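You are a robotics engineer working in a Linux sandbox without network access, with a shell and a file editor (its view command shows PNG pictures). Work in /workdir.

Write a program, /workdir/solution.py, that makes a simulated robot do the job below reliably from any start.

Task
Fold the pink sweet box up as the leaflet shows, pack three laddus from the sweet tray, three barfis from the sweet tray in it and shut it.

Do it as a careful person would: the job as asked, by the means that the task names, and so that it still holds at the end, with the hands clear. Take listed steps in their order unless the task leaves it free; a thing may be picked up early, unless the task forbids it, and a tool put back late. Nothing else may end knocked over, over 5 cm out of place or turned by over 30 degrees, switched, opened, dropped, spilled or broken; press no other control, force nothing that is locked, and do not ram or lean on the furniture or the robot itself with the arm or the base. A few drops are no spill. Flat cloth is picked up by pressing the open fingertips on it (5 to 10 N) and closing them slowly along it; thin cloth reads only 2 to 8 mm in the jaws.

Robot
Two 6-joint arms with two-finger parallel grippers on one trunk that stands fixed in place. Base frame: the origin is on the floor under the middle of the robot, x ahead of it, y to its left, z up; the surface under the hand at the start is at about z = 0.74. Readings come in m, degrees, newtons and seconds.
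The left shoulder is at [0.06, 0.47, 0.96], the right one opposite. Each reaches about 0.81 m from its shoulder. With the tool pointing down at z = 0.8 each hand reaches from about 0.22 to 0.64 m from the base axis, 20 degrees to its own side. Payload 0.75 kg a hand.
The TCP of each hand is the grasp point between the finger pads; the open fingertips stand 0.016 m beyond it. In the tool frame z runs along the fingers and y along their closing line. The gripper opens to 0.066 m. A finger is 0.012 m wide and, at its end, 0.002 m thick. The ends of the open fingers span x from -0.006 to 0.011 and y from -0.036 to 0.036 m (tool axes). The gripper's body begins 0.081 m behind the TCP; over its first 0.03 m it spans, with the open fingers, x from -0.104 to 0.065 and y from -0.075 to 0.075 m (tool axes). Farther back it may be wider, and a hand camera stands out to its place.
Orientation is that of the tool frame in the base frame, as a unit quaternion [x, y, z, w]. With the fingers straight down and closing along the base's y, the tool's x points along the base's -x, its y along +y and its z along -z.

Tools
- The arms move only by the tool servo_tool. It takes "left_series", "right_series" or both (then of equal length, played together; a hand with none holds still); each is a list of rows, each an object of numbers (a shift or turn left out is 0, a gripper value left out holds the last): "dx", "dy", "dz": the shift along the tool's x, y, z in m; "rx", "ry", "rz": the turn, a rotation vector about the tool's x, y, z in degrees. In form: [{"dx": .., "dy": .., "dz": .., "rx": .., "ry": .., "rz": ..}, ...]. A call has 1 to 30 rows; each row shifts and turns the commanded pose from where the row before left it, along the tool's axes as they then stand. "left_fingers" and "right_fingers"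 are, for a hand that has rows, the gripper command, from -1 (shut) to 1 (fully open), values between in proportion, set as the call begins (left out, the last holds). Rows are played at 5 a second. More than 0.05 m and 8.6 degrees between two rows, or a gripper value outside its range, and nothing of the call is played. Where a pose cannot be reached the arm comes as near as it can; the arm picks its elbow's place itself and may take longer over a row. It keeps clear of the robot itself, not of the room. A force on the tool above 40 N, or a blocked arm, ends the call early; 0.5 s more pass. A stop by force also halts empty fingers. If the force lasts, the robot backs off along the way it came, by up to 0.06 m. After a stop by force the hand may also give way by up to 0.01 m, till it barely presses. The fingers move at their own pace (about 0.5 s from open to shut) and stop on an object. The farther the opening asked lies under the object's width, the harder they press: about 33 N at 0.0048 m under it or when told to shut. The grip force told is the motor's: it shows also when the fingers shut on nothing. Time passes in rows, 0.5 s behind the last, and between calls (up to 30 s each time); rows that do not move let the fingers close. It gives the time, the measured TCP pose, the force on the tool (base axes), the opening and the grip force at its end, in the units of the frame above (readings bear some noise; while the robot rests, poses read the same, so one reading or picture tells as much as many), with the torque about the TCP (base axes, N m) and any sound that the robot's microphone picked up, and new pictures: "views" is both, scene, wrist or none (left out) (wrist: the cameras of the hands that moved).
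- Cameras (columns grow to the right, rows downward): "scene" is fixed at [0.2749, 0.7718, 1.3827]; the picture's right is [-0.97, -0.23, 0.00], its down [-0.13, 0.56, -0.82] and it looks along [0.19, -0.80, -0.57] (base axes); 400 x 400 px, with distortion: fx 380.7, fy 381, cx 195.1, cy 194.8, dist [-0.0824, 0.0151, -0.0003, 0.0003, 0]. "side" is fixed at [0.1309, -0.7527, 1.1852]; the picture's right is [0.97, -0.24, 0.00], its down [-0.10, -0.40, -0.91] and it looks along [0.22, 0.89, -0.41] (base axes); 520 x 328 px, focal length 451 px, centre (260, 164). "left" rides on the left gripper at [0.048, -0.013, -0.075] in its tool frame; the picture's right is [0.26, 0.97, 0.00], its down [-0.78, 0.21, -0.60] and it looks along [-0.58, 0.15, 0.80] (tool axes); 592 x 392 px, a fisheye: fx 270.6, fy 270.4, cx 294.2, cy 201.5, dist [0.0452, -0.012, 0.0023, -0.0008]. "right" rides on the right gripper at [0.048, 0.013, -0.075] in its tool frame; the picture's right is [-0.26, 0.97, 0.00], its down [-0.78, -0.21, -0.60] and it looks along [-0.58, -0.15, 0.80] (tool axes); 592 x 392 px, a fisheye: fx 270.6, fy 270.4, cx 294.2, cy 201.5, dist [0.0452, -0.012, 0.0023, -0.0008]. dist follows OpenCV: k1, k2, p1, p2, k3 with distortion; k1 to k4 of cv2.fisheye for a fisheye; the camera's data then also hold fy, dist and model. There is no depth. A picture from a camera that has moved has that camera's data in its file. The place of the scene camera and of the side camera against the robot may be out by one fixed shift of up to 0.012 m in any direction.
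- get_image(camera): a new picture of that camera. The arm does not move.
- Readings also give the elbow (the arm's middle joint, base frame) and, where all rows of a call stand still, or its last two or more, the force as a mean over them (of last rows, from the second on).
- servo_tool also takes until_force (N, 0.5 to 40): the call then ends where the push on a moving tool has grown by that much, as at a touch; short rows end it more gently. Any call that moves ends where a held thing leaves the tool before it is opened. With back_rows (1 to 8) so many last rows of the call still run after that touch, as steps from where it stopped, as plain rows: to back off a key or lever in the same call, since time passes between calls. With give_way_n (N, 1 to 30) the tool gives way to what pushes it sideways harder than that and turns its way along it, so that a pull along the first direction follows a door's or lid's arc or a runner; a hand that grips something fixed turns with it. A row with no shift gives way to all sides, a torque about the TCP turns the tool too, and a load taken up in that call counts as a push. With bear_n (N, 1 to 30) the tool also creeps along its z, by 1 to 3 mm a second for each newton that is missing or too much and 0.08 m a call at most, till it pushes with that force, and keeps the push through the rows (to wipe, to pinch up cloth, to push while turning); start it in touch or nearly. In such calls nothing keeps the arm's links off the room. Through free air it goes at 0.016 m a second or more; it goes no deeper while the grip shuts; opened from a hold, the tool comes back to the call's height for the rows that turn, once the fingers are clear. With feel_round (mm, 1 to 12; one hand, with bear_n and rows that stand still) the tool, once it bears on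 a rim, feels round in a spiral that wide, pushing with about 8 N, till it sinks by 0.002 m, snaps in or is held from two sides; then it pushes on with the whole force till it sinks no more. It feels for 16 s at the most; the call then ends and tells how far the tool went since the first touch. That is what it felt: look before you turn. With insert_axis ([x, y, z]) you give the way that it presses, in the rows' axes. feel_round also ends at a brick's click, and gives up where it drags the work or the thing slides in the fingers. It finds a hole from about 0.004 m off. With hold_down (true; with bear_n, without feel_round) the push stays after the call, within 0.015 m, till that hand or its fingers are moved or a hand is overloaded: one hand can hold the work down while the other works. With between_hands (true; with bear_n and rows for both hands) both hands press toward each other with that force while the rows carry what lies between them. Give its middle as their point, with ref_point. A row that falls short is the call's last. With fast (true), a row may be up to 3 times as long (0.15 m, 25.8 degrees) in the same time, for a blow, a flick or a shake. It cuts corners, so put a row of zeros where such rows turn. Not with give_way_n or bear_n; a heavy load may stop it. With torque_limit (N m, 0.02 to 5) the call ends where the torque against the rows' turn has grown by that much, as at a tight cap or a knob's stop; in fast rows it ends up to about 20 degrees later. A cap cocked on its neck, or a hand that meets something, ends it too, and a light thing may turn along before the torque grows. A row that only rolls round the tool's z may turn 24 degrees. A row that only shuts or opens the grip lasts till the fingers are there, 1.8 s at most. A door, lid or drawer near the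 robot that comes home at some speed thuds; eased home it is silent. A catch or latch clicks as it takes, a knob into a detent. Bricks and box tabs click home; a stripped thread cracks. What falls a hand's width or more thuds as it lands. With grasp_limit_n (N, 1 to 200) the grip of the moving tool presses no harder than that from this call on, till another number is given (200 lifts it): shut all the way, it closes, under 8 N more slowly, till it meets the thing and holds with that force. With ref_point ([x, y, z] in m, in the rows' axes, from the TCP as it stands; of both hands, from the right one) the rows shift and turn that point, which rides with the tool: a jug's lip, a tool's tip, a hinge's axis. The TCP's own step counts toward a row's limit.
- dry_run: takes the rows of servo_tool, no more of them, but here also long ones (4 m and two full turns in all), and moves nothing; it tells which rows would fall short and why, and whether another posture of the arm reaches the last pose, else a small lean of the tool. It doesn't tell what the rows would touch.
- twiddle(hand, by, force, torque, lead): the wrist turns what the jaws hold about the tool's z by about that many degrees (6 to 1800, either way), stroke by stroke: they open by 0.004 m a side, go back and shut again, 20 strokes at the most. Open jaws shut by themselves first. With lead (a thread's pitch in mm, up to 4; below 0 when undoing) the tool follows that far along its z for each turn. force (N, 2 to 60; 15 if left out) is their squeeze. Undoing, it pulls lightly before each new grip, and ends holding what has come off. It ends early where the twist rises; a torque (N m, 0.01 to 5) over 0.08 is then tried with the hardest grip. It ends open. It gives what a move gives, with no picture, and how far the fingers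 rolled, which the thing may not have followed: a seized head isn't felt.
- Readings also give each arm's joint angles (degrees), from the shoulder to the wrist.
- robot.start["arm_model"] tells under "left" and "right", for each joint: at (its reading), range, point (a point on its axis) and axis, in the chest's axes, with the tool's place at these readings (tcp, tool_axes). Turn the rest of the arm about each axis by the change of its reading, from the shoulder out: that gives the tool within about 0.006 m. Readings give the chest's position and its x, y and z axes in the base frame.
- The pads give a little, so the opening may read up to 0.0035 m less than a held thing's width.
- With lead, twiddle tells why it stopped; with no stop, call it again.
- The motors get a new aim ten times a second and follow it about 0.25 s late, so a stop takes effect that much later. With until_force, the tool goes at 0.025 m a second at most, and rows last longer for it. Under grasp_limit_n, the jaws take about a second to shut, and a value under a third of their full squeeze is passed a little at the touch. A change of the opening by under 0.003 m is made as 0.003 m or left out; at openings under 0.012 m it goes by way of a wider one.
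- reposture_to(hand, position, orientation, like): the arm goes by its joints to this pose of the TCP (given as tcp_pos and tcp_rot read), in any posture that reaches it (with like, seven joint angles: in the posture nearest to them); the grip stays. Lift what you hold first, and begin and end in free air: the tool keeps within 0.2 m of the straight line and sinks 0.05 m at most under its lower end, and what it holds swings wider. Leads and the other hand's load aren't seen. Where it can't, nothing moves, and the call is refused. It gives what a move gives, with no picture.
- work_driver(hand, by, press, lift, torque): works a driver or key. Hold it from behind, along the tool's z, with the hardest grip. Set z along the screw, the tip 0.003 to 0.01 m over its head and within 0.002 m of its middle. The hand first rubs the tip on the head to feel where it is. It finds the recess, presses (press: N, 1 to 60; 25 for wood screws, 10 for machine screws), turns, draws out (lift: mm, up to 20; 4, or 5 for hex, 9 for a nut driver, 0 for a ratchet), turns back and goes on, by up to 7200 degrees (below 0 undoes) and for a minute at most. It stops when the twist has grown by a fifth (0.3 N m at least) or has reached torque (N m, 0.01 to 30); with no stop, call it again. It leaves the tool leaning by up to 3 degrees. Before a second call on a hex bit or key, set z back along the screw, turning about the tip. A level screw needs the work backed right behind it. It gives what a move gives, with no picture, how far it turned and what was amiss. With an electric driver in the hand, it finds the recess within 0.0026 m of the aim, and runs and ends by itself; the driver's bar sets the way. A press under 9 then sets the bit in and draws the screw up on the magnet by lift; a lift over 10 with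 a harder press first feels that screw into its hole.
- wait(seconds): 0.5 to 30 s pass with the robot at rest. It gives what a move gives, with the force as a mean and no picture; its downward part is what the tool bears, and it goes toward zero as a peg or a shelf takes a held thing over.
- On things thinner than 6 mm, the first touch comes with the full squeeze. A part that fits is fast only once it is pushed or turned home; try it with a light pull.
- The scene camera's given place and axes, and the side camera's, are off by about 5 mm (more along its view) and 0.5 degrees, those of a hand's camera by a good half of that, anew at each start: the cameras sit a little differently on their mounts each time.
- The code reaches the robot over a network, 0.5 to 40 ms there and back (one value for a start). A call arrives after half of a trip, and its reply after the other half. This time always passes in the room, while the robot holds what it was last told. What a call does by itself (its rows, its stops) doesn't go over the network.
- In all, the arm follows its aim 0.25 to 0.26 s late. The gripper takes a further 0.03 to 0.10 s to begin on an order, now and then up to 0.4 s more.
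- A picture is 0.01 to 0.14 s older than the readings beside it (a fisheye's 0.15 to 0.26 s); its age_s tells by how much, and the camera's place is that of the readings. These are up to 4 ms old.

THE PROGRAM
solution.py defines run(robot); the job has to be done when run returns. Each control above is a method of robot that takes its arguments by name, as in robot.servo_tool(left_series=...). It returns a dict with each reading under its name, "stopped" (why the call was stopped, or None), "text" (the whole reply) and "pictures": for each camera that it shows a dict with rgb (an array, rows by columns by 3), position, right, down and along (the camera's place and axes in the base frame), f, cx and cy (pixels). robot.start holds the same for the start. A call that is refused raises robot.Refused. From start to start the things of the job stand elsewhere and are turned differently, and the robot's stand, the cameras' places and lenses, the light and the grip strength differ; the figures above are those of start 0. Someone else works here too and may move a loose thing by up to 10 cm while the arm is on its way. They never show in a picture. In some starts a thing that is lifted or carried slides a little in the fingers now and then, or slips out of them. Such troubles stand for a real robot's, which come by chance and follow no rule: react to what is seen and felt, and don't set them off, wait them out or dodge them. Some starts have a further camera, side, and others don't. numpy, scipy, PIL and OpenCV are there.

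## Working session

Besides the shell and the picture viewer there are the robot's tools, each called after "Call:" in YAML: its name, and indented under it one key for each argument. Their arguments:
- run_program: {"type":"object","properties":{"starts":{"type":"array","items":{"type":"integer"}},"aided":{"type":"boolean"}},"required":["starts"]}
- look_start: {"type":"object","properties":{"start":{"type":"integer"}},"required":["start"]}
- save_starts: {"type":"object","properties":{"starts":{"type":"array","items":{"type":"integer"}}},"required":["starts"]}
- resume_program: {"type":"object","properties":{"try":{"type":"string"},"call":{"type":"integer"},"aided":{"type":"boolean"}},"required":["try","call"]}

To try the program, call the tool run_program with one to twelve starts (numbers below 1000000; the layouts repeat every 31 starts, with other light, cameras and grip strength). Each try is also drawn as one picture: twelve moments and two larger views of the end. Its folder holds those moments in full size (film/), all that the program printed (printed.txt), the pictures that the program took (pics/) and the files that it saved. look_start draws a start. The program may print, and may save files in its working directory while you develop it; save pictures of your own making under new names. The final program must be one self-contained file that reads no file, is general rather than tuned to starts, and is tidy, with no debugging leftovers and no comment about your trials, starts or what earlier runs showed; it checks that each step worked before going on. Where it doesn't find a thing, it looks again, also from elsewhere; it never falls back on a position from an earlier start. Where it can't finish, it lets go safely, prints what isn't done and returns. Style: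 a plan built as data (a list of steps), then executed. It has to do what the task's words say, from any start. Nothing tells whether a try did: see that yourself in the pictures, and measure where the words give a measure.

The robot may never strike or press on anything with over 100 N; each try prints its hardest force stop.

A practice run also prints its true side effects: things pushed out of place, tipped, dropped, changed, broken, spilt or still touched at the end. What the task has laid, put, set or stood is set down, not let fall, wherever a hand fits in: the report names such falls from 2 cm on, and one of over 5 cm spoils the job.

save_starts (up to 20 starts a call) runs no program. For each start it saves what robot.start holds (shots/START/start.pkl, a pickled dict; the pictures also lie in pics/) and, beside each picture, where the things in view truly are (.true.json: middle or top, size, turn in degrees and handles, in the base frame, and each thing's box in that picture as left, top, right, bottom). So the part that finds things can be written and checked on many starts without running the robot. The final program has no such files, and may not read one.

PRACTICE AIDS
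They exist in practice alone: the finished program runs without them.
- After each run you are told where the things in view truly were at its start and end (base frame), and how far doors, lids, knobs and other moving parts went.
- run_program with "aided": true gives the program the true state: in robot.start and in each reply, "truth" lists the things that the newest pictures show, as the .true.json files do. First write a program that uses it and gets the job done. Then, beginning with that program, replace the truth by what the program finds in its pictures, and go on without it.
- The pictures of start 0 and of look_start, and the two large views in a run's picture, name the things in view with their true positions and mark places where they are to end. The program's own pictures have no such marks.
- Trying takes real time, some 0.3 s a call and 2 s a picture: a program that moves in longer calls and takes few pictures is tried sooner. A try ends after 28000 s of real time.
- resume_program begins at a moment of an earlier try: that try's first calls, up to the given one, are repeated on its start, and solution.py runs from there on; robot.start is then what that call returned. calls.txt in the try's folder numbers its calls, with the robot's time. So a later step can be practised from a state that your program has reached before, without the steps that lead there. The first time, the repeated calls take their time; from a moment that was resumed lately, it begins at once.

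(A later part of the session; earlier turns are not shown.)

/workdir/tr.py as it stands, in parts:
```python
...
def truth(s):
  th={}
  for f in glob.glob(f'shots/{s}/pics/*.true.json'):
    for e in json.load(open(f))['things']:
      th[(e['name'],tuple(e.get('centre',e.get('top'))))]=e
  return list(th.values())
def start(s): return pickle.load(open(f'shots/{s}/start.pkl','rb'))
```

```bash
cd /workdir; cat vis.py cal1.py cal2.py cam.py tr.py
```

```text
import cv2, numpy as np
from scipy.spatial.transform import Rotation as Rot
TABLE=0.74; CARD=0.0028
def rotv(v): return cv2.Rodrigues(np.asarray(v,float))[0]
def frame(R=None,p=(0,0,0)):
    T=np.eye(4); T[:3,3]=p
    if R is not None: T[:3,:3]=R
    return T
def inv(T): return frame(T[:3,:3].T,-T[:3,:3].T@T[:3,3])
def put(T,P): return np.asarray(P,float)@T[:3,:3].T+T[:3,3]
def box_frame(x,y,yaw): return frame(rotv([0,0,yaw]),(x,y,TABLE+CARD/2))
def _panels():
    P={}
    def add(name,parent,pivot,axis,poly):
        poly=np.array(poly,float)/1000
        if cv2.contourArea(poly.astype(np.float32)*1000,True)<0: poly=poly[::-1]
        P[name]=dict(parent=parent,pivot=np.r_[pivot,0]/1000,axis=np.r_[axis,0.],poly=np.c_[poly,np.zeros(len(poly))])
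    rect=lambda w,a,b:[(-w,a),(w,a),(w,b),(-w,b)]
    add('base',None,(0,0),(1,0),rect(91.5,-69,69))
    add('front','base',(0,-69),(-1,0),rect(91.5,-114,-69))
    add('top','front',(0,-114),(-1,0),rect(88,-120.8,-114))
    add('inner','top',(0,-120.8),(-1,0),rect(88,-165,-120.8))
    add('back','base',(0,69),(1,0),rect(91.5,69,114))
    add('lid','back',(0,114),(1,0),rect(86.8,114,242))
    add('tuck','lid',(0,242),(1,0),[(-82,242),(82,242),(72,281),(-72,281)])
    for n,s in(('L',-1),('R',1)):
        m=lambda pts:[(s*a,b) for a,b in pts]
        add('side'+n,'base',(s*91.5,0),(0,-s),m([(91.5,-65.7),(136.5,-65.7),(136.5,65.7),(91.5,65.7)]))
        add('fear'+n,'side'+n,(0,-65.7),(-1,0),m([(94.5,-65.7),(94.5,-126),(126,-126),(135,-109),(135,-65.7)]))
        add('bear'+n,'side'+n,(0,65.7),(1,0),m([(94.5,65.7),(94.5,117),(126,117),(135,99),(135,65.7)]))
        add('wing'+n,'lid',(s*86.8,0),(0,-s),m([(86.8,119),(104,127),(117,143),(125,162),(125,222),(86.8,238)]))
    return P
PANELS=_panels()
def panel_frames(angles,panels=PANELS):
    F={}
    for n,p in panels.items():
        R=rotv(p['axis']*np.radians(angles.get(n,0.)))
        F[n]=np.eye(4) if p['parent'] is None else F[p['parent']]@frame(R,p['pivot']-R@p['pivot'])
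    return F
def cam_frame(c):
    R=np.array([c['right'],c['down'],c['along']],float).T
    U,_,V=np.linalg.svd(R)
    return frame(U@V,c['position'])
def pixels(c,P):
    x,y,z=P[...,0],P[...,1],P[...,2]
    f=c['f']; fy=c.get('fy',f); k=c.get('dist')
    if c.get('model')=='fisheye':
        r=np.hypot(x,y)+1e-12; t=np.arctan2(r,z); t2=t*t
        g=t*(1+t2*(k[0]+t2*(k[1]+t2*(k[2]+t2*k[3]))))/r
        u,v=x*g,y*g
    else:
        z=np.maximum(z,1e-3); u,v=x/z,y/z
        if k is not None:
            r2=np.minimum(u*u+v*v,2); g=1+r2*(k[0]+r2*(k[1]+r2*k[4]))
            u,v=u*g+2*k[2]*u*v+k[3]*(r2+2*u*u), v*g+k[2]*(r2+2*v*v)+2*k[3]*u*v
    return np.stack([f*u+c['cx'],fy*v+c['cy']],-1)
def sample(im,uv):
    uv=uv.astype(np.float32)
    return cv2.remap(im,uv[...,0],uv[...,1],cv2.INTER_LINEAR,borderMode=cv2.BORDER_CONSTANT)
def chroma(rgb):
    l=np.log(rgb.astype(np.float32)+6)
    return np.stack([l[...,0]-l[...,1],l[...,2]-l[...,1]],-1)
def hits(F,eye,P,margin=0.):
    """distance fraction at which each ray eye->P first meets each panel (inf if it misses)"""
    out=np.full((len(PANELS),len(P)),np.inf)
    for i,(n,p) in enumerate(PANELS.items()):
        Ti=inv(F[n]); e=put(Ti,eye); d=put(Ti,P)-e
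        s=-e[2]/np.where(np.abs(d[:,2])<1e-9,1e-9,d[:,2])
        q=e[:2]+s[:,None]*d[:,:2]
        a=p['poly'][:,:2]; t=np.roll(a,-1,0)-a; nrm=np.c_[t[:,1],-t[:,0]]/np.linalg.norm(t,axis=1)[:,None]
        ok=((q@nrm.T-(a*nrm).sum(1))<margin).all(1)&(s>0)
        out[i,ok]=s[ok]
    return out
def _edges(step=0.005):
    rows=[]
    for i,(n,p) in enumerate(PANELS.items()):
        for k,(a,b) in enumerate(zip(p['poly'],np.roll(p['poly'],-1,0))):
            L=np.linalg.norm(b-a); t=(b-a)/L; m=int((L-0.004)/step)
            for s in (np.arange(m)+0.5)/max(m,1):
                rows.append(np.r_[a+t*(0.002+s*(L-0.004)),t,t[1],-t[0],0,i,k])
    return np.array(rows)
EDGES=_edges()
def edge_points(F,eye):
    """visible outline points of the box in its own frame: rows index, point, tangent, outward direction"""
    Fs=np.array(list(F.values()))[EDGES[:,9].astype(int)]
    R=Fs[:,:3,:3]; mul=lambda v:np.einsum('nij,nj->ni',R,v)
    P=mul(EDGES[:,:3])+Fs[:,:3,3]; t=mul(EDGES[:,3:6]); o=mul(EDGES[:,6:9]); z=R[:,:,2]
    v=P-eye; d=np.linalg.norm(v,axis=1); v/=d[:,None]
    w=np.cross(v,t); w/=np.linalg.norm(w,axis=1)[:,None]+1e-9
    w*=np.sign((w*o).sum(1))[:,None]
    side=np.sign((w*z).sum(1))
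    return P+z*side[:,None]*CARD/2,t,w,d,side
from vis import *
import cam,sys
from tr import *
def find_edges(c,T,F,reach,pink,both=False):
    """T: box -> camera. silhouette matches"""
    eye=inv(T)[:3,3]
    P,t,w,d,side=edge_points(F,eye)
    own=EDGES[:,9].astype(int); n=np.arange(len(P))
    H=hits(F,eye,P+w*0.002); H[own,n]=np.inf
    H2=hits(F,eye,P+w*0.005); H2[own,n]=np.inf
    keep=np.isinf(H.min(0))&np.isinf(H2.min(0))
    uv=pixels(c,put(T,P)); tt=pixels(c,put(T,P+t*0.001))-uv; ww=pixels(c,put(T,P+w*0.001))-uv
    nn=np.c_[tt[:,1],-tt[:,0]]; nn/=np.linalg.norm(nn,axis=1)[:,None]+1e-9; nn*=np.sign((nn*ww).sum(1))[:,None]
    h,wd=c['rgb'].shape[:2]
    keep&=(uv[:,0]>3)&(uv[:,0]<wd-4)&(uv[:,1]>3)&(uv[:,1]<h-4)
    idx=np.nonzero(keep)[0]; uv=uv[idx]; nn=nn[idx]
    s=np.arange(-reach-3,reach+3.01,0.5)
    prof=sample(c['f32'],uv[:,None]+nn[:,None]*s[None,:,None])
    a,b=prof[:,:-12],prof[:,12:]
    pk=lambda x:np.exp(-((chroma(x)-pink)**2).sum(-1)/(2*0.10**2))*np.clip((x.sum(-1)-100)/60,0,1)
    dark=np.clip((b.sum(-1)-110)/40,0,1)
    g=np.linalg.norm(prof[:,7:-5]-prof[:,5:-7],axis=-1)
    sc=pk(a)*(1-pk(b))*dark*g*np.exp(-0.5*(s[6:-6]/(reach*0.8))**2)
    k=sc.argmax(1); m=np.arange(len(k))
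    ok=(sc[m,k]>4)
    # subpixel: area of the inside colour
    A,B=a[m,k],b[m,k]; win=prof[m[:,None],k[:,None]+np.arange(13)]
    fr=((win-B[:,None])*(A-B)[:,None]).sum(-1)/(((A-B)**2).sum(-1)[:,None]+1e-6)
    off=s[k]+0.5*(np.clip(fr,0,1).sum(1)-0.5)
    return idx[ok],P[idx][ok],(uv+nn*off[:,None])[ok],nn[ok]
def fit_cam(c,T,angles={},reaches=(25,20,12,8,5,4,4)):
    c['f32']=c['rgb'].astype(np.float32); F=panel_frames(angles)
    g=np.array([(x,y,0) for x in np.linspace(-.08,.08,9) for y in np.linspace(-.1,.2,15)])
    col=sample(c['f32'],pixels(c,put(T,g))[None])[0]; ch=chroma(col)
    ok=(col.sum(1)>200)&(ch[:,0]>0.12)&(ch[:,1]>-0.12)
    pink=np.median(ch[ok],0)
    for reach in reaches:
        idx,P,uv,nn=find_edges(c,T,F,reach,pink)
        for it in range(4):
            Q=put(T,P); r=((pixels(c,Q)-uv)*nn).sum(1)
            J=np.stack([((pixels(c,Q+1e-5*dq)-uv)*nn).sum(1)-r for dq in [np.cross(e,Q) for e in np.eye(3)]+list(np.eye(3))],1)/1e-5
            wt=1/(1+(r/max(reach/5,0.7))**2)
            A=J.T@(J*wt[:,None])+np.diag([1/0.05**2]*3+[1/0.02**2]*3)
            dx=-np.linalg.solve(A,J.T@(wt*r))
            T=frame(rotv(dx[:3]),dx[3:])@T
    return T,idx,r,uv,A
def draw(c,T,angles={},uv=None,k=2):
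    im=cv2.resize(c['rgb'],None,fx=k,fy=k,interpolation=cv2.INTER_CUBIC); F=panel_frames(angles)
    for n,p in PANELS.items():
        a=p['poly']; pts=np.concatenate([np.linspace(u,v,10) for u,v in zip(a,np.roll(a,-1,0))])
        q=(pixels(c,put(T@F[n],pts))+0.5)*k-0.5
        cv2.polylines(im,[np.int32(q*16)],True,(0,255,255),1,cv2.LINE_AA,4)
    if uv is not None:
        for u in uv: cv2.circle(im,tuple(np.int32(((u+0.5)*k-0.5)*16)),20,(0,255,0),-1,cv2.LINE_AA,4)
    return im
def true_box(th):
    b=[e for e in th if e['name']=='pink sweet box'][0]
    return box_frame(b['centre'][0],b['centre'][1],np.radians(b['yaw']))
if __name__=='__main__':
  np.set_printoptions(suppress=True,precision=1,linewidth=200)
  import collections; acc=collections.defaultdict(list)
  for s in range(31):
    B=true_box(truth(s)); out=[]
    for n in('left','scene'):
        c=cam.load(f'shots/{s}/pics/000_{n}.png'); C=cam_frame(c)
        T,idx,r,uv,A=fit_cam(c,inv(C)@B)
        Ct=B@inv(T); 
        out+=[n,len(r),'%.2f'%np.median(np.abs(r)),(Ct[:3,3]-C[:3,3])*1e3,Rot.from_matrix(Ct[:3,:3]@C[:3,:3].T).as_rotvec(degrees=True)]
        if s==0 and n=='left': cam.save('v/a.png',draw(c,T,uv=uv))
        if n=='left':
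          d=np.linalg.norm(put(T,EDGES[idx,:3]),axis=1)
          for i,rr,dd in zip(idx,r,d):
            if abs(rr)<3: acc[tuple(EDGES[i,9:11].astype(int))].append(-rr*dd/c['f']*1e3)
    print(s,*out)
  names=list(PANELS)
  for k in sorted(acc): 
    a=PANELS[names[k[0]]]['poly']; print(names[k[0]],a[k[1],:2]*1e3,a[(k[1]+1)%len(a),:2]*1e3,len(acc[k]),'%.2f'%np.median(acc[k]))
from kin import *
from cal1 import fit_cam,draw
import pickle,sys
from scipy.optimize import least_squares
np.set_printoptions(suppress=True,precision=2,linewidth=200)
def grav(h,q):
    T,J,pt=fk(h,q,True); ax=J[3:].T
    ms=[(0.8,1,(pt[1]+pt[2])/2),(0.35,2,(pt[2]+pt[3])/2),(0.4,3,(pt[3]+pt[4])/2),(0.1,4,(pt[4]+pt[5])/2),(0.7,5,put(T,[-0.01,0,-0.11]))]
    return np.array([sum(m*np.cross(c-pt[j],[0,0,-9.81])@ax[j] for m,k,c in ms if k>=j) for j in range(6)])
def getobs(d):
    B,r0,data=pickle.load(open(d+'/data.pkl','rb')); out=[]
    for h in SIGN:
        obs=[]; qprev=joints(r0,h)
        for e in data:
            if e['h']!=h: continue
            c=e['pic']; C=cam_frame(c); T,idx,r,uv,A=fit_cam(c,inv(C)@B,reaches=(40,30,25,20,12,8,5,4,4))
            q=ik(h,tcp(e['r'],h),joints(e['r'],h))[0]
            if len(r)>70 and np.median(np.abs(r))<0.4: obs.append(dict(q=q,T=T,A=A,M=inv(tcp(e['r'],h))@C,g=grav(h,q),dq=q-qprev,qc=ik(h,e['cmd'],q)[0]))
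            qprev=q
        out.append((h,B,obs))
    return out
if __name__=='__main__':
  for d in sys.argv[1:]:
    res=getobs(d); pickle.dump(res,open(d+'/obs.pkl','wb'))
    for h,B,obs in res:
        M=obs[0]['M']; print(d,h,len(obs))
        def solve(feat):
            def f(x,show=False):
                Mx=M@frame(rotv(x[:3]),x[3:6]); Bx=B@frame(rotv([0,0,x[6]]),[x[7],x[8],0]); out=[]; raw=[]
                W=x[9:].reshape(-1,6)
                for o in obs:
                    q=o['q']+(W*np.array(feat(o))).sum(0)
                    Tp=inv(fk(h,q)@Mx)@Bx; D=Tp@inv(o['T']); e=np.r_[cv2.Rodrigues(D[:3,:3])[0].ravel(),D[:3,3]]
                    out.append(e*np.r_[[200]*3,[1000]*3])
                    raw.append(gap(fk(h,q),Bx@inv(o['T'])@inv(Mx))*np.r_[[1e3]*3,[57.3]*3])
                if show: return np.array(raw)
                return np.r_[np.concatenate(out),x[:3]/0.005,x[3:6]/0.003,x[6]/0.005,x[7:9]/0.0005,x[9:]/0.1]
            n=len(feat(obs[0])); s=least_squares(f,np.zeros(9+6*n),loss='soft_l1')
            raw=f(s.x,True)
            print('  rms',raw.std(0),'mount',np.degrees(s.x[:3]),s.x[3:6]*1e3); print(np.degrees(s.x[9:].reshape(-1,6)))
        one=np.ones(6)
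        solve(lambda o:[one])
        solve(lambda o:[one,o['g']])
        solve(lambda o:[one,o['g'],np.sign(o['dq']),np.tanh(o['g']/0.05)*[0,0,0,1,1,1]])
        print('lag'); E=np.degrees([o['q']-o['qc'] for o in obs]); S=np.sign([o['dq'] for o in obs]); G=np.array([o['g'] for o in obs])
        for j in range(6):
            X=np.c_[np.ones(len(E)),S[:,j],G[:,j]]; w=np.linalg.lstsq(X,E[:,j],rcond=None)[0]; print(j,w,(E[:,j]-X@w).std().round(2),end=' | ')
        print()
import json,cv2,numpy as np
def load(path):
    c=json.load(open(path[:-4]+'.json')); c['rgb']=cv2.imread(path)[:,:,::-1].copy(); return c
def project(c,P):
    P=np.asarray(P,float)-np.array(c['position'])
    x=P@np.array(c['right']); y=P@np.array(c['down']); z=P@np.array(c['along'])
    f=c['f']; fy=c.get('fy',f); k=c.get('dist')
    if c.get('model')=='fisheye':
        r=np.hypot(x,y)+1e-12; t=np.arctan2(r,z)
        td=t*(1+k[0]*t**2+k[1]*t**4+k[2]*t**6+k[3]*t**8)
        u,v=x/r*td,y/r*td
    else:
        u,v=x/z,y/z
        if k is not None:
            r2=u*u+v*v; g=1+k[0]*r2+k[1]*r2*r2+k[4]*r2**3
            u,v=u*g+2*k[2]*u*v+k[3]*(r2+2*u*u), v*g+k[2]*(r2+2*v*v)+2*k[3]*u*v
    return np.stack([f*u+c['cx'],fy*v+c['cy']],-1)
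def pinhole(c,target,fov=60,size=(1200,900),up=(0,0,1)):
    a=np.array(target,float)-np.array(c['position']); a/=np.linalg.norm(a)
    r=np.cross(a,up); r/=np.linalg.norm(r); d=np.cross(a,r)
    W,H=size; f=W/2/np.tan(np.radians(fov/2))
    u,v=np.meshgrid((np.arange(W)-W/2)/f,(np.arange(H)-H/2)/f)
    P=np.array(c['position'])+a+u[...,None]*r+v[...,None]*d
    m=project(c,P).astype(np.float32)
    return cv2.remap(c['rgb'],m[...,0],m[...,1],cv2.INTER_CUBIC)
def ortho(c,x0,x1,y0,y1,z,res=0.001):
    X,Y=np.meshgrid(np.arange(x1,x0,-res),np.arange(y1,y0,-res),indexing='ij')
    m=project(c,np.stack([X,Y,np.full_like(X,z)],-1)).astype(np.float32)
    return cv2.remap(c['rgb'],m[...,0],m[...,1],cv2.INTER_CUBIC)
def save(p,im): cv2.imwrite(p,im[:,:,::-1])
import json,pickle,glob,numpy as np
def truth(s):
  th={}
  for f in glob.glob(f'shots/{s}/pics/*.true.json'):
    for e in json.load(open(f))['things']:
      th[(e['name'],tuple(e.get('centre',e.get('top'))))]=e
  return list(th.values())
def start(s): return pickle.load(open(f'shots/{s}/start.pkl','rb'))
```

```bash
cd /workdir; cat dry.py d4.py d5.py body.py solution.py go lg last mont.py zoom.py; ls runs | tail -30; ls runs/048_start0 runs/048_start0/pics | head -60
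```

```text
"""offline: runs ops kinematically and prints margins"""
import core,tr
from core import *
core.log=lambda *a:None
def _box(x,y,z,d=.012):
    g=[np.linspace(a,b,max(2,int((b-a)/d)+1)) for a,b in(x,y,z)]; P=np.array(np.meshgrid(*g)).reshape(3,-1).T
    return P[np.any([(P[:,i]==g[i][0])|(P[:,i]==g[i][-1]) for i in range(3)],0)]
BODY=np.r_[_box((-.045,.03),(-.075,.075),(-.12,-.081)),_box((-.125,-.045),(-.025,.025),(-.15,-.087)),_box((.03,.065),(-.03,.03),(-.11,-.07)),_box((-.035,.035),(-.04,.04),(-.22,-.12))]
def fingers(w):
    h=np.arange(0,.096,.006); P=[]
    for sd in(-1,1):
        for y in(w/2+0*h,w/2+.003+np.minimum(h,.075)*.39):
            for k in(0,.5,1): P.append(np.c_[(-.0015-.40*h)*(1-k)+k*(.0085+.28*h),sd*y,.014-h])
    return np.concatenate(P),np.tile(h,12)
from scipy.spatial import cKDTree
def cloud(h,q,w):
    T,J,pt=fk(h,q,True); f,hh=fingers(w)
    arm=np.r_[np.linspace(pt[2],pt[4],12),np.linspace(pt[1],pt[2],8)]
    return put(T,BODY),put(T,f),hh,arm
def box_cloud(B,ang):
    F=panel_frames(ang); out=[]
    for n,p in PANELS.items():
        a=p['poly']; out+=[put(B@F[n],np.linspace(u,v,int(np.linalg.norm(u-v)/.006)+2)) for u,v in zip(a,np.roll(a,-1,0))]
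    return np.concatenate(out)
def _fill(p):
    a=p['poly'][:,:2]; G=np.array(np.meshgrid(*[np.arange(lo,hi+1e-4,.004) for lo,hi in zip(a.min(0),a.max(0))])).reshape(2,-1).T
    t=np.roll(a,-1,0)-a; n=np.c_[t[:,1],-t[:,0]]; G=G[((G@n.T-(a*n).sum(1))<1e-9).all(1)]; return np.c_[G,0*G[:,0]]
FILL={n:_fill(p) for n,p in PANELS.items()}
def box_fill(B,ang,but=()):
    F=panel_frames(ang); P=np.concatenate([put(B@F[n],FILL[n]) for n in PANELS if n not in but]); return np.r_[P[P[:,2]>.75],[[0,0,0]]]
def plat(P): return np.linalg.norm(np.c_[np.maximum(P[:,0]-.18,0),np.maximum(np.abs(P[:,2]-.804)-.031,0)],axis=1).min()
def leaf(P,foot=.625): return ((foot-P[:,0])*.94+(P[:,2]-.74)*.34).min()
class Dry(Rig):
    but=()
    def __init__(s,B,ang={},start=0,quiet=False):
        class Rb: pass
        rb=Rb(); rb.start=tr.start(start); Rig.__init__(s,rb); s.B=B; s.ang={n:0. for n in PANELS}; s.ang.update(ang); s.quiet=quiet; s.stat={}
        for H in(s.L,s.R): H.aim=H.q(); H.q=(lambda H=H:H.aim)
    def save(s): pass
    def expect(s,B=None,**ang):
        s.ang.update(ang)
        if B is not None: s.B=B
    def wait(s,t,tag=''): pass
    def look(s,*a): pass
    def settle(s,*a,**k): pass
    def both(s,moves,tag='',comp=True,**k):
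        m={}; bc=box_cloud(s.B,s.ang); bx=cKDTree(bc); bx2=cKDTree(box_fill(s.B,s.ang)) if tag.startswith('pin') else cKDTree(box_fill(s.B,s.ang,s.but)) if s.but else None
        def low(k,v): m[k]=min(m.get(k,1e9),v)
        for H,(path,f,push) in moves.items():
            if f is not None: H.w=f
        for i in range(max(len(v[0]) for v in moves.values())):
            for H,(path,f,push) in moves.items():
                q,mg=ik(H.h,path[min(i,len(path)-1)]); low('jump',30-np.degrees(np.abs(q-H.aim).max())); H.aim=q
                for j in(1,3,5): low('q%d'%(j+1),np.degrees(min(q[j]-LOW[j],HIGH[j]-q[j])))
                low('q5',np.degrees(min(q[4]-LOW[4],HIGH[4]-q[4]))); low('q3',np.degrees(q[2]-BEND-.2))
            C={H:cloud(H.h,H.aim,H.w) for H in(s.L,s.R)}
            A,Bc=C[s.L],C[s.R]; ta=cKDTree(np.r_[A[0],A[1]]); pb=np.r_[Bc[0],Bc[1]]
            low('arms',1e3*min(ta.query(pb)[0].min(),ta.query(Bc[3])[0].min()-.035,cKDTree(pb).query(A[3])[0].min()-.035,cKDTree(A[3]).query(Bc[3])[0].min()-.07))
            for H in moves:
                b,f,hh,arm=C[H]; low('plat',1e3*plat(np.r_[b,f])); low('table',1e3*(b[:,2].min()-TABLE)); low('box',1e3*bx.query(b)[0].min()); low('leaf',1e3*leaf(np.r_[b,f]))
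                if bx2: low('fing',4e3*bx2.query(f[hh>.005])[0].min())
        lim=dict(fing=14,jump=8,q2=2,q3=3,q4=8,q5=10,q6=8,arms=20,plat=12,table=25,box=15,leaf=12)
        for k,v in m.items(): s.stat[k]=min(s.stat.get(k,1e9),v-lim[k])
        bad={k:round(v) for k,v in m.items() if v<lim[k]}
        if bad and not s.quiet: print('  ',''.join(H.h[0] for H in moves),tag,bad)
        return s.r
    def put(s,H,T,w=None):
        H.aim=ik(H.h,T)[0]
        if w is not None: H.w=w
    def score(s): return min(s.stat.items(),key=lambda kv:kv[1])

from ops import *
def evalu(fn,B,ang,x,quiet=True):
    g=Dry(B,ang,quiet=quiet); g.put(g.L,frame(DOWN,PARK['left'])); g.put(g.R,frame(DOWN,PARK['right']))
    fn(g,*x); return g
def search(name,fn,B,ang,spec,n=160,seed=0,cap=10):
    """spec: rows (preferred, low, high)"""
    rng=np.random.default_rng(seed); S=np.array(spec,float); x0,lo,hi=S.T; w=hi-lo+1e-9
    def cost(x):
        g=evalu(fn,B,ang,x); v=np.array(list(g.stat.values()))
        return (np.clip(cap-v,0,None)**2).sum()+30*(((x-x0)/w)**2).sum(),g
    x=x0.copy(); c,g=cost(x)
    for i in range(n):
        sg=.35*(1-i/n)+.04; y=np.round(np.clip(x+rng.normal(size=len(x))*w*sg*(rng.random(len(x))<.45),lo,hi))
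        c2,g2=cost(y)
        if c2<c: x,c,g=y,c2,g2
    print(name,[int(v) for v in x],{k:round(v) for k,v in g.stat.items() if v<cap},flush=True); return x
from dry import *
import sys
A=dict(sideL=89,sideR=89,fearL=90,fearR=90,bearL=81,bearR=81,front=90,top=90,inner=90,back=44,lid=-3)
def t(name,fn,A):
    g=evalu(fn,box_frame(.315,.088,rad(-88)),A,[]); print(name,{k:round(v) for k,v in g.stat.items() if v<8},end=' | ')
for flip in(1,-1):
    for d in(-15,-30): t('raise %d %d'%(flip,d),lambda g:raise_lid(g,d,flip),A)
print(); A.update(back=50,lid=32)
for flip in(1,-1):
    for d in(200,220,240): t('tuck bend %d %d'%(flip,d),lambda g:bend(g,g.R,'tuck',(45,254),d,flip),A)
    print()
    for d in(220,235,250): t('tuck crease %d %d'%(flip,d),lambda g:crease(g,g.R,'tuck',35,d,flip),dict(A,tuck=58))
    print()
    for d in(-30,-45,-60): t('wingL bend %d %d'%(flip,d),lambda g:bend(g,g.L,'wingL',(-101,195),d,flip),dict(A,tuck=105))
    print()
    for d in(-10,-30): t('wingL crease %d %d'%(flip,d),lambda g:crease(g,g.L,'wingL',185,d,flip),dict(A,tuck=105,wingL=58))
    print()
    for d in(-30,-45,-60): t('wingR bend %d %d'%(flip,d),lambda g:bend(g,g.R,'wingR',(101,195),180-d,flip),dict(A,tuck=105))
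    print()
    for d in(-10,-30): t('wingR crease %d %d'%(flip,d),lambda g:crease(g,g.R,'wingR',185,180-d,flip),dict(A,tuck=105,wingR=58))
    print()
from dry import *
from body import *
A=dict(sideL=89,sideR=89,fearL=90,fearR=90,bearL=81,bearR=81,front=90,top=90,inner=90,back=42,lid=42,tuck=60,wingL=105,wingR=105)
evalu(f2,box_frame(.315,.088,rad(-88)),A,[],quiet=False)
from ops import *
def f(g):
    L,R=g.L,g.R
    g.ang['tuck']=42
    crease(g,R,'tuck',25,235,-1,part=True); draw_back(g,R,.06,.06); g.expect(tuck=60); draw_back(g,L,.07,.06); park(g,R); g.look('side')
    f2(g)
def f2(g):
    L,R=g.L,g.R
    turn(g,SITE_P); rise(g,L,.1); park(g,L); g.look('side'); backstop(g,R); lower(g,L,180); tuck_in(g,180)
import sys; sys.path.insert(0,'/workdir')
from body import *
def run(robot):
    g=Rig(robot).resume('045_start0',222)
    try: f(g)
    except Stop as e: log('STOP',e)
#!/bin/bash
# go run call : point solution.py at a resume point
sed -i "s/resume('[0-9a-z_]*',[0-9]*)/resume('$1',$2)/" /workdir/solution.py
#!/bin/bash
grep -v "pin over\|pin near\|pin press\| ease \| [a-z]* down e\| press \| rise \| ear over\| park \| push \| behind \|edge at" $(/workdir/last)/log.txt | awk '/!! unreach/{n++; if(n>3)next} {print}' | sed 's/,74[12],/,/; s/ o0.0 2[0-9.]*//g' | cut -c1-${1:-150}
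grep -h "out of reach" $(/workdir/last)/log.txt | cut -c1-220 | head -2
#!/bin/bash
ls -d /workdir/runs/* | tail -1
import sys,cv2,numpy as np
def mont(files,cols,out,w=592,rot=True):
    ims=[]
    for f in files:
        im=cv2.imread(f)
        if rot and ('_left' in f or '_right' in f): im=cv2.rotate(im,cv2.ROTATE_180)
        h=int(w*392/592)
        s=min(w/im.shape[1],h/im.shape[0]); im=cv2.resize(im,None,fx=s,fy=s,interpolation=cv2.INTER_AREA if s<1 else cv2.INTER_CUBIC)
        c=np.zeros((h,w,3),np.uint8); c[:im.shape[0],:im.shape[1]]=im[:h,:w]
        cv2.putText(c,f.split('/')[-1][:-4],(3,14),0,0.5,(0,255,255),1); ims.append(c)
    while len(ims)%cols: ims.append(np.zeros_like(ims[0]))
    cv2.imwrite(out,np.vstack([np.hstack(ims[i:i+cols]) for i in range(0,len(ims),cols)]))
if __name__=='__main__': mont(sys.argv[3:],int(sys.argv[1]),'v/m.png',int(sys.argv[2]))
import sys,cv2,numpy as np
# zoom.py cols u v halfw halfh scale files
cols,u,v,a,b,k=map(int,sys.argv[1:7]); ims=[]
for f in sys.argv[7:]:
    im=cv2.imread(f)[v-b:v+b,u-a:u+a]; im=np.uint8(255*(im/255)**0.7)
    im=cv2.rotate(cv2.resize(im,None,fx=k,fy=k,interpolation=cv2.INTER_CUBIC),cv2.ROTATE_180); cv2.putText(im,f.split('/')[-1][:3],(3,14),0,0.5,(0,255,255),1); ims.append(im)
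while len(ims)%cols: ims.append(ims[0]*0)
cv2.imwrite('v/m.png',np.vstack([np.hstack(ims[i:i+cols]) for i in range(0,len(ims),cols)]))
020_start0
021_start0
022_start0
023_start0
024_start0
025_start0
026_start0
027_start0
027_start17
028_start0
029_start0
030_start0
031_start0
032_start0
033_start0
034_start0
035_start0
036_start0
037_start0
038_start0
039_start0
040_start0
041_start0
042_start0
043_start0
044_start0
045_start0
046_start0
047_start0
048_start0
runs/048_start0:
calls.txt
film
film.png
log.txt
pics
printed.txt
raw.pkl
solution.py
state.pkl

runs/048_start0/pics:
281_side.json
281_side.png
292_side.json
292_side.png
300_right.json
300_right.png
301_left.json
301_left.png
301_right.json
301_right.png
302_left.json
302_left.png
302_right.json
302_right.png
303_left.json
303_left.png
303_right.json
303_right.png
304_left.json
304_left.png
304_right.json
304_right.png
305_left.json
305_left.png
309_right.json
309_right.png
312_right.json
312_right.png
315_right.json
315_right.png
```

```bash
cd /workdir; python -c "
from tr import *
import json
t=truth(0)
for e in t: print(json.dumps(e)[:400])
s=start(0); print(s.keys()); print({k:(v if k!='rgb' else v.shape) for k,v in s['pictures']['left'].items()})
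"; nproc; free -g
```

```text
{"name": "pink sweet box", "centre": [0.381, 0.105, 0.741], "size": [0.183, 0.138, 0.003], "yaw": -58.0, "tilt": 0, "foot_top_z": [0.74, 0.743], "box": [215, 56, 360, 171]}
{"name": "laddu", "centre": [0.314, -0.228, 0.76], "size": [0.036, 0.036, 0.033], "yaw": -97.0, "tilt": 0, "foot_top_z": [0.744, 0.777], "box": [66, 33, 98, 68]}
{"name": "pink sweet box inside", "top": [0.383, 0.106, 0.743], "size": [0.156, 0.101], "yaw": -58.0}
{"name": "laddu", "centre": [0.464, -0.22, 0.76], "size": [0.036, 0.036, 0.033], "yaw": -177.0, "tilt": 0, "foot_top_z": [0.744, 0.777], "box": [84, 127, 105, 151]}
{"name": "laddu", "centre": [0.389, -0.224, 0.76], "size": [0.036, 0.036, 0.033], "yaw": -137.0, "tilt": 0, "foot_top_z": [0.744, 0.777], "box": [74, 83, 100, 112]}
{"name": "barfi", "centre": [0.46, -0.144, 0.754], "size": [0.036, 0.036, 0.02], "yaw": 89.0, "tilt": 0, "foot_top_z": [0.744, 0.764], "box": [120, 126, 146, 147]}
{"name": "barfi", "centre": [0.385, -0.148, 0.754], "size": [0.036, 0.036, 0.02], "yaw": 94.0, "tilt": 0, "foot_top_z": [0.744, 0.764], "box": [111, 80, 145, 114]}
{"name": "barfi", "centre": [0.31, -0.152, 0.754], "size": [0.036, 0.036, 0.02], "yaw": 99.0, "tilt": 0, "foot_top_z": [0.744, 0.764], "box": [104, 30, 147, 68]}
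{"name": "sweet tray", "centre": [0.387, -0.186, 0.747], "size": [0.17, 0.25, 0.014], "yaw": 93.0, "tilt": 0, "foot_top_z": [0.74, 0.754], "box": [33, -15, 184, 163]}
{"name": "pink sweet box front wall", "centre": [0.304, 0.056, 0.741], "moves": "turns", "axis": [-0.53, 0.85, 0.0], "pivot": [0.323, 0.069, 0.741], "now": -0.0, "shut_open": [90.0, 0.0], "box": [201, 24, 342, 99]}
{"name": "pink sweet box wall top", "centre": [0.282, 0.043, 0.741], "moves": "turns", "axis": [-0.53, 0.85, 0.0], "pivot": [0.285, 0.045, 0.741], "now": -0.0, "shut_open": [90.0, 0.0], "box": [205, 21, 331, 69]}
{"name": "pink sweet box inner wall", "centre": [0.26, 0.029, 0.741], "handles": [[0.248, 0.022, 0.741]], "moves": "turns", "axis": [-0.53, 0.85, 0.0], "pivot": [0.279, 0.041, 0.741], "now": 0.0, "shut_open": [90.0, 0.0], "box": [189, -9, 330, 67]}
{"name": "pink sweet box left front ear", "centre": [0.241, 0.152, 0.741], "handles": [[0.227, 0.132, 0.741]], "moves": "turns", "axis": [-0.53, 0.85, 0.0], "pivot": [0.265, 0.168, 0.741], "now": -0.0, "shut_open": [90.0, 0.0], "box": [331, 10, 370, 59]}
{"name": "pink sweet box left side", "centre": [0.321, 0.202, 0.741], "moves": "turns", "axis": [0.85, 0.53, 0.0], "pivot": [0.333, 0.183, 0.741], "now": 0.0, "shut_open": [90.0, 0.0], "box": [340, 47, 386, 139]}
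{"name": "pink sweet box right front ear", "centre": [0.362, -0.041, 0.741], "handles": [[0.341, -0.05, 0.741]], "moves": "turns", "axis": [-0.53, 0.85, 0.0], "pivot": [0.387, -0.027, 0.741], "now": -0.0, "shut_open": [90.0, 0.0], "box": [178, 63, 220, 111]}
{"name": "pink sweet box right side", "centre": [0.442, 0.008, 0.741], "moves": "turns", "axis": [-0.85, -0.53, 0.0], "pivot": [0.43, 0.028, 0.741], "now": 0.0, "shut_open": [90.0, 0.0], "box": [190, 97, 255, 178]}
dict_keys(['stopped', 'text', 'clock', 'left_tcp_pos', 'left_tcp_rot', 'left_wrist_force', 'left_wrist_torque', 'left_opening', 'left_grip_force', 'left_joint angles', 'left_elbow', 'right_tcp_pos', 'right_tcp_rot', 'right_wrist_force', 'right_wrist_torque', 'right_opening', 'right_grip_force', 'right_joint angles', 'right_elbow', 'chest position', 'chest axes', 'pictures', 'arm_model'])
{'position': array([0.2318, 0.0569, 1.1319]), 'right': array([-0.2524,  0.9675,  0.0157]), 'down': array([0.7816, 0.1942, 0.5929]), 'along': array([ 0.5705,  0.1619, -0.8052]), 'f': 270.6, 'cx': 294.2, 'cy': 201.5, 'fy': 270.4, 'dist': array([ 0.0452, -0.012 ,  0.0023, -0.0008]), 'model': 'fisheye', 'age_s': 0.22, 'rgb': (392, 592, 3)}
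2
               total        used        free      shared  buff/cache   available
Mem:               3           0           3           0           0           3
Swap:              0           0           0
```

View /workdir/start0/pics/000_scene.png

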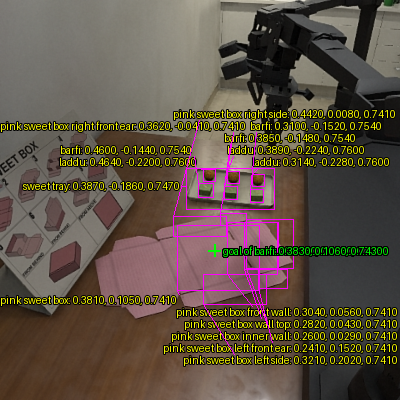

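```bash
cd /workdir; cat > lay2.py <<'E'
from tr import *
np.set_printoptions(suppress=True,precision=0,linewidth=220)
for s in range(31):
    t=truth(s); b=[e for e in t if e['name']=='pink sweet box'][0]; tr=[e for e in t if e['name']=='sweet tray']
    out='%2d box %3d %3d %4d'%(s,b['centre'][0]*1e3,b['centre'][1]*1e3,b['yaw'])
    if tr:
        tr=tr[0]; a=np.radians(tr['yaw']); R=np.array([[np.cos(a),-np.sin(a)],[np.sin(a),np.cos(a)]])
        out+=' | tray %3d %4d %4d %s|'%(tr['centre'][0]*1e3,tr['centre'][1]*1e3,tr['yaw'],'' if tr['size']==[.17,.25,.014] else tr['size'])
        for n in('laddu','barfi'):
            for e in sorted([e for e in t if e['name']==n],key=lambda e:((np.array(e['centre'][:2])-tr['centre'][:2])@R)[1]):
                p=(np.array(e['centre'][:2])-tr['centre'][:2])@R*1e3
                out+=' %s%d,%d'%(n[0],*p)+(',%d'%((e['yaw']-tr['yaw']+45)%90-45) if n=='barfi' else '')
    else: out+=' no tray '+str([(e['name'],e['centre']) for e in t if e['name'] in('laddu','barfi')])
    print(out, 'side' in start(s)['pictures'], set(e['name'] for e in t if not e['name'].startswith('pink') and e['name'] not in('laddu','barfi','sweet tray')) or '')
E
python lay2.py
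```

```text
 0 box 381 105  -58 | tray 387 -186   93 | l-37,-75 l-38,0 l-38,75 b38,-75,-4 b38,0,1 b37,75,6 True 
 1 box 369 205  -86 | tray 489  -51  121 | l-38,-74 l-38,0 l-37,75 b37,-75,-4 b37,0,1 b38,75,6 True 
 2 box 403 171  -54 no tray [('laddu', [0.553, -0.127, 0.76]), ('laddu', [0.527, -0.197, 0.76]), ('laddu', [0.501, -0.268, 0.76]), ('barfi', [0.429, -0.241, 0.754]), ('barfi', [0.455, -0.171, 0.754]), ('barfi', [0.481, -0.1, 0.754])] True 
 3 box 380 217  -98 | tray 408  -24   86 | l-37,-74 l-38,0 l-38,74 b38,-74,-4 b38,0,1 b37,74,6 True 
 4 box 465 113   -7 | tray 494 -183 -106 | l-38,-74 l-37,0 l-37,75 b37,-75,-4 b37,0,1 b38,74,6 True 
 5 box 360  84  -68 | tray 446 -255   13 | l-38,-74 l-37,0 l-37,75 b37,-75,-4 b37,0,1 b38,74,6 True 
 6 box 378 214 -104 | tray 466 -107  100 | l-37,-75 l-37,0 l-38,74 b38,-74,-4 b37,0,1 b37,75,6 True 
 7 box 358 209  -52 no tray [('laddu', [0.521, -0.16, 0.76]), ('laddu', [0.586, -0.197, 0.76]), ('laddu', [0.456, -0.122, 0.76]), ('barfi', [0.418, -0.188, 0.754]), ('barfi', [0.483, -0.226, 0.754]), ('barfi', [0.548, -0.263, 0.754])] True 
 8 box 320 178  -76 no tray [('laddu', [0.49, -0.004, 0.76]), ('laddu', [0.473, -0.077, 0.76]), ('laddu', [0.456, -0.15, 0.76]), ('barfi', [0.547, -0.095, 0.754]), ('barfi', [0.564, -0.022, 0.754]), ('barfi', [0.53, -0.168, 0.754])] True 
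 9 box 355 147  -82 | tray 445 -128  146 | l-37,-74 l-38,0 l-38,74 b38,-74,-4 b38,0,1 b37,74,6 True 
10 box 422 165  -68 no tray [('laddu', [0.446, -0.203, 0.76]), ('laddu', [0.499, -0.15, 0.76]), ('laddu', [0.552, -0.097, 0.76]), ('barfi', [0.392, -0.15, 0.754]), ('barfi', [0.497, -0.043, 0.754]), ('barfi', [0.445, -0.097, 0.754])] True 
11 box 427 224   12 | tray 378 -135   98 | l-37,-75 l-38,0 l-38,75 b39,-74,-4 b38,0,1 b37,75,6 True 
12 box 322 218    7 | tray 374 -134  117 | l-38,-74 l-38,0 l-36,74 b37,-75,-4 b38,0,1 b39,74,6 True 
13 box 427 261  -31 | tray 410  -62  -47 | l-37,-75 l-38,0 l-38,74 b37,-75,-4 b38,0,1 b37,74,6 True 
14 box 311 193  -58 | tray 364 -149  167 | l-38,-74 l-38,0 l-36,75 b37,-75,-4 b38,0,1 b39,74,6 True 
15 box 358 226  -85 no tray [('laddu', [0.469, -0.077, 0.76]), ('laddu', [0.321, -0.097, 0.76]), ('laddu', [0.395, -0.087, 0.76]), ('barfi', [0.459, -0.001, 0.754]), ('barfi', [0.385, -0.011, 0.754]), ('barfi', [0.311, -0.021, 0.754])] True 
16 box 320 212   49 | tray 399 -188   18 | l-38,-74 l-37,0 l-38,74 b38,-74,-4 b37,0,1 b38,74,6 True 
17 box 327  87  -89 | tray 378 -186  -63 | l-38,-74 l-38,0 l-37,75 b37,-75,-4 b37,0,1 b37,75,6 True 
18 box 361 283  -69 | tray 419  -71  -54 | l-37,-75 l-38,0 l-38,74 b38,-74,-4 b37,0,1 b36,74,6 True 
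19 box 411 232  -66 no tray [('laddu', [0.543, -0.045, 0.76]), ('laddu', [0.468, -0.039, 0.76]), ('laddu', [0.393, -0.033, 0.76]), ('barfi', [0.537, -0.121, 0.754]), ('barfi', [0.387, -0.109, 0.754]), ('barfi', [0.462, -0.115, 0.754])] True 
20 box 337 192  -85 no tray [('laddu', [0.405, -0.083, 0.76]), ('laddu', [0.525, -0.173, 0.76]), ('laddu', [0.465, -0.128, 0.76]), ('barfi', [0.419, -0.188, 0.754]), ('barfi', [0.359, -0.143, 0.754]), ('barfi', [0.479, -0.234, 0.754])] True 
21 box 350 176  -77 | tray 376  -76  -83 | l-38,-74 l-38,0 l-38,75 b37,-75,-4 b37,0,1 b38,74,6 True 
22 box 366 217 -110 | tray 433 -144  -16 | l-37,-74 l-37,0 l-38,75 b37,-74,-4 b38,0,1 b37,75,6 True 
23 box 317 177  -97 | tray 481 -117 -177 | l-37,-75 l-38,0 l-38,75 b38,-75,-4 b38,0,1 b37,75,6 True 
24 box 324 179  -59 | tray 430 -142  105 | l-38,-74 l-38,0 l-36,75 b37,-75,-4 b38,0,1 b38,75,6 True 
25 box 335 290 -118 | tray 437  -94  -36 | l-38,-74 l-38,0 l-37,75 b37,-75,-4 b38,0,1 b38,74,6 True 
26 box 314 106  -18 no tray [('laddu', [0.43, -0.344, 0.76]), ('laddu', [0.426, -0.194, 0.76]), ('laddu', [0.428, -0.269, 0.76]), ('barfi', [0.502, -0.192, 0.754]), ('barfi', [0.506, -0.341, 0.754]), ('barfi', [0.504, -0.266, 0.754])] True 
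27 box 342 120  -67 | tray 497 -161   32 | l-38,-74 l-37,0 l-37,75 b38,-74,-4 b37,0,1 b38,74,6 True 
28 box 336 144  -57 no tray [('laddu', [0.384, -0.082, 0.76]), ('laddu', [0.458, -0.098, 0.76]), ('laddu', [0.531, -0.113, 0.76]), ('barfi', [0.515, -0.188, 0.754]), ('barfi', [0.442, -0.172, 0.754]), ('barfi', [0.368, -0.156, 0.754])] True 
29 box 321 131  -88 | tray 453 -167 -164 | l-37,-75 l-37,0 l-38,74 b38,-74,-4 b37,0,1 b37,75,6 True 
30 box 412 204  -14 | tray 447 -131  -52 | l-37,-75 l-37,-1 l-38,74 b38,-75,-4 b37,0,1 b37,74,6 True 
```

```bash
cd /workdir; python mont.py 3 592 shots/0/pics/000_right.png shots/0/pics/000_left.png shots/0/pics/000_side.png shots/5/pics/000_right.png shots/5/pics/000_left.png shots/5/pics/000_scene.png shots/12/pics/000_right.png shots/12/pics/000_left.png shots/12/pics/000_scene.png
```

```text
(no output)
```

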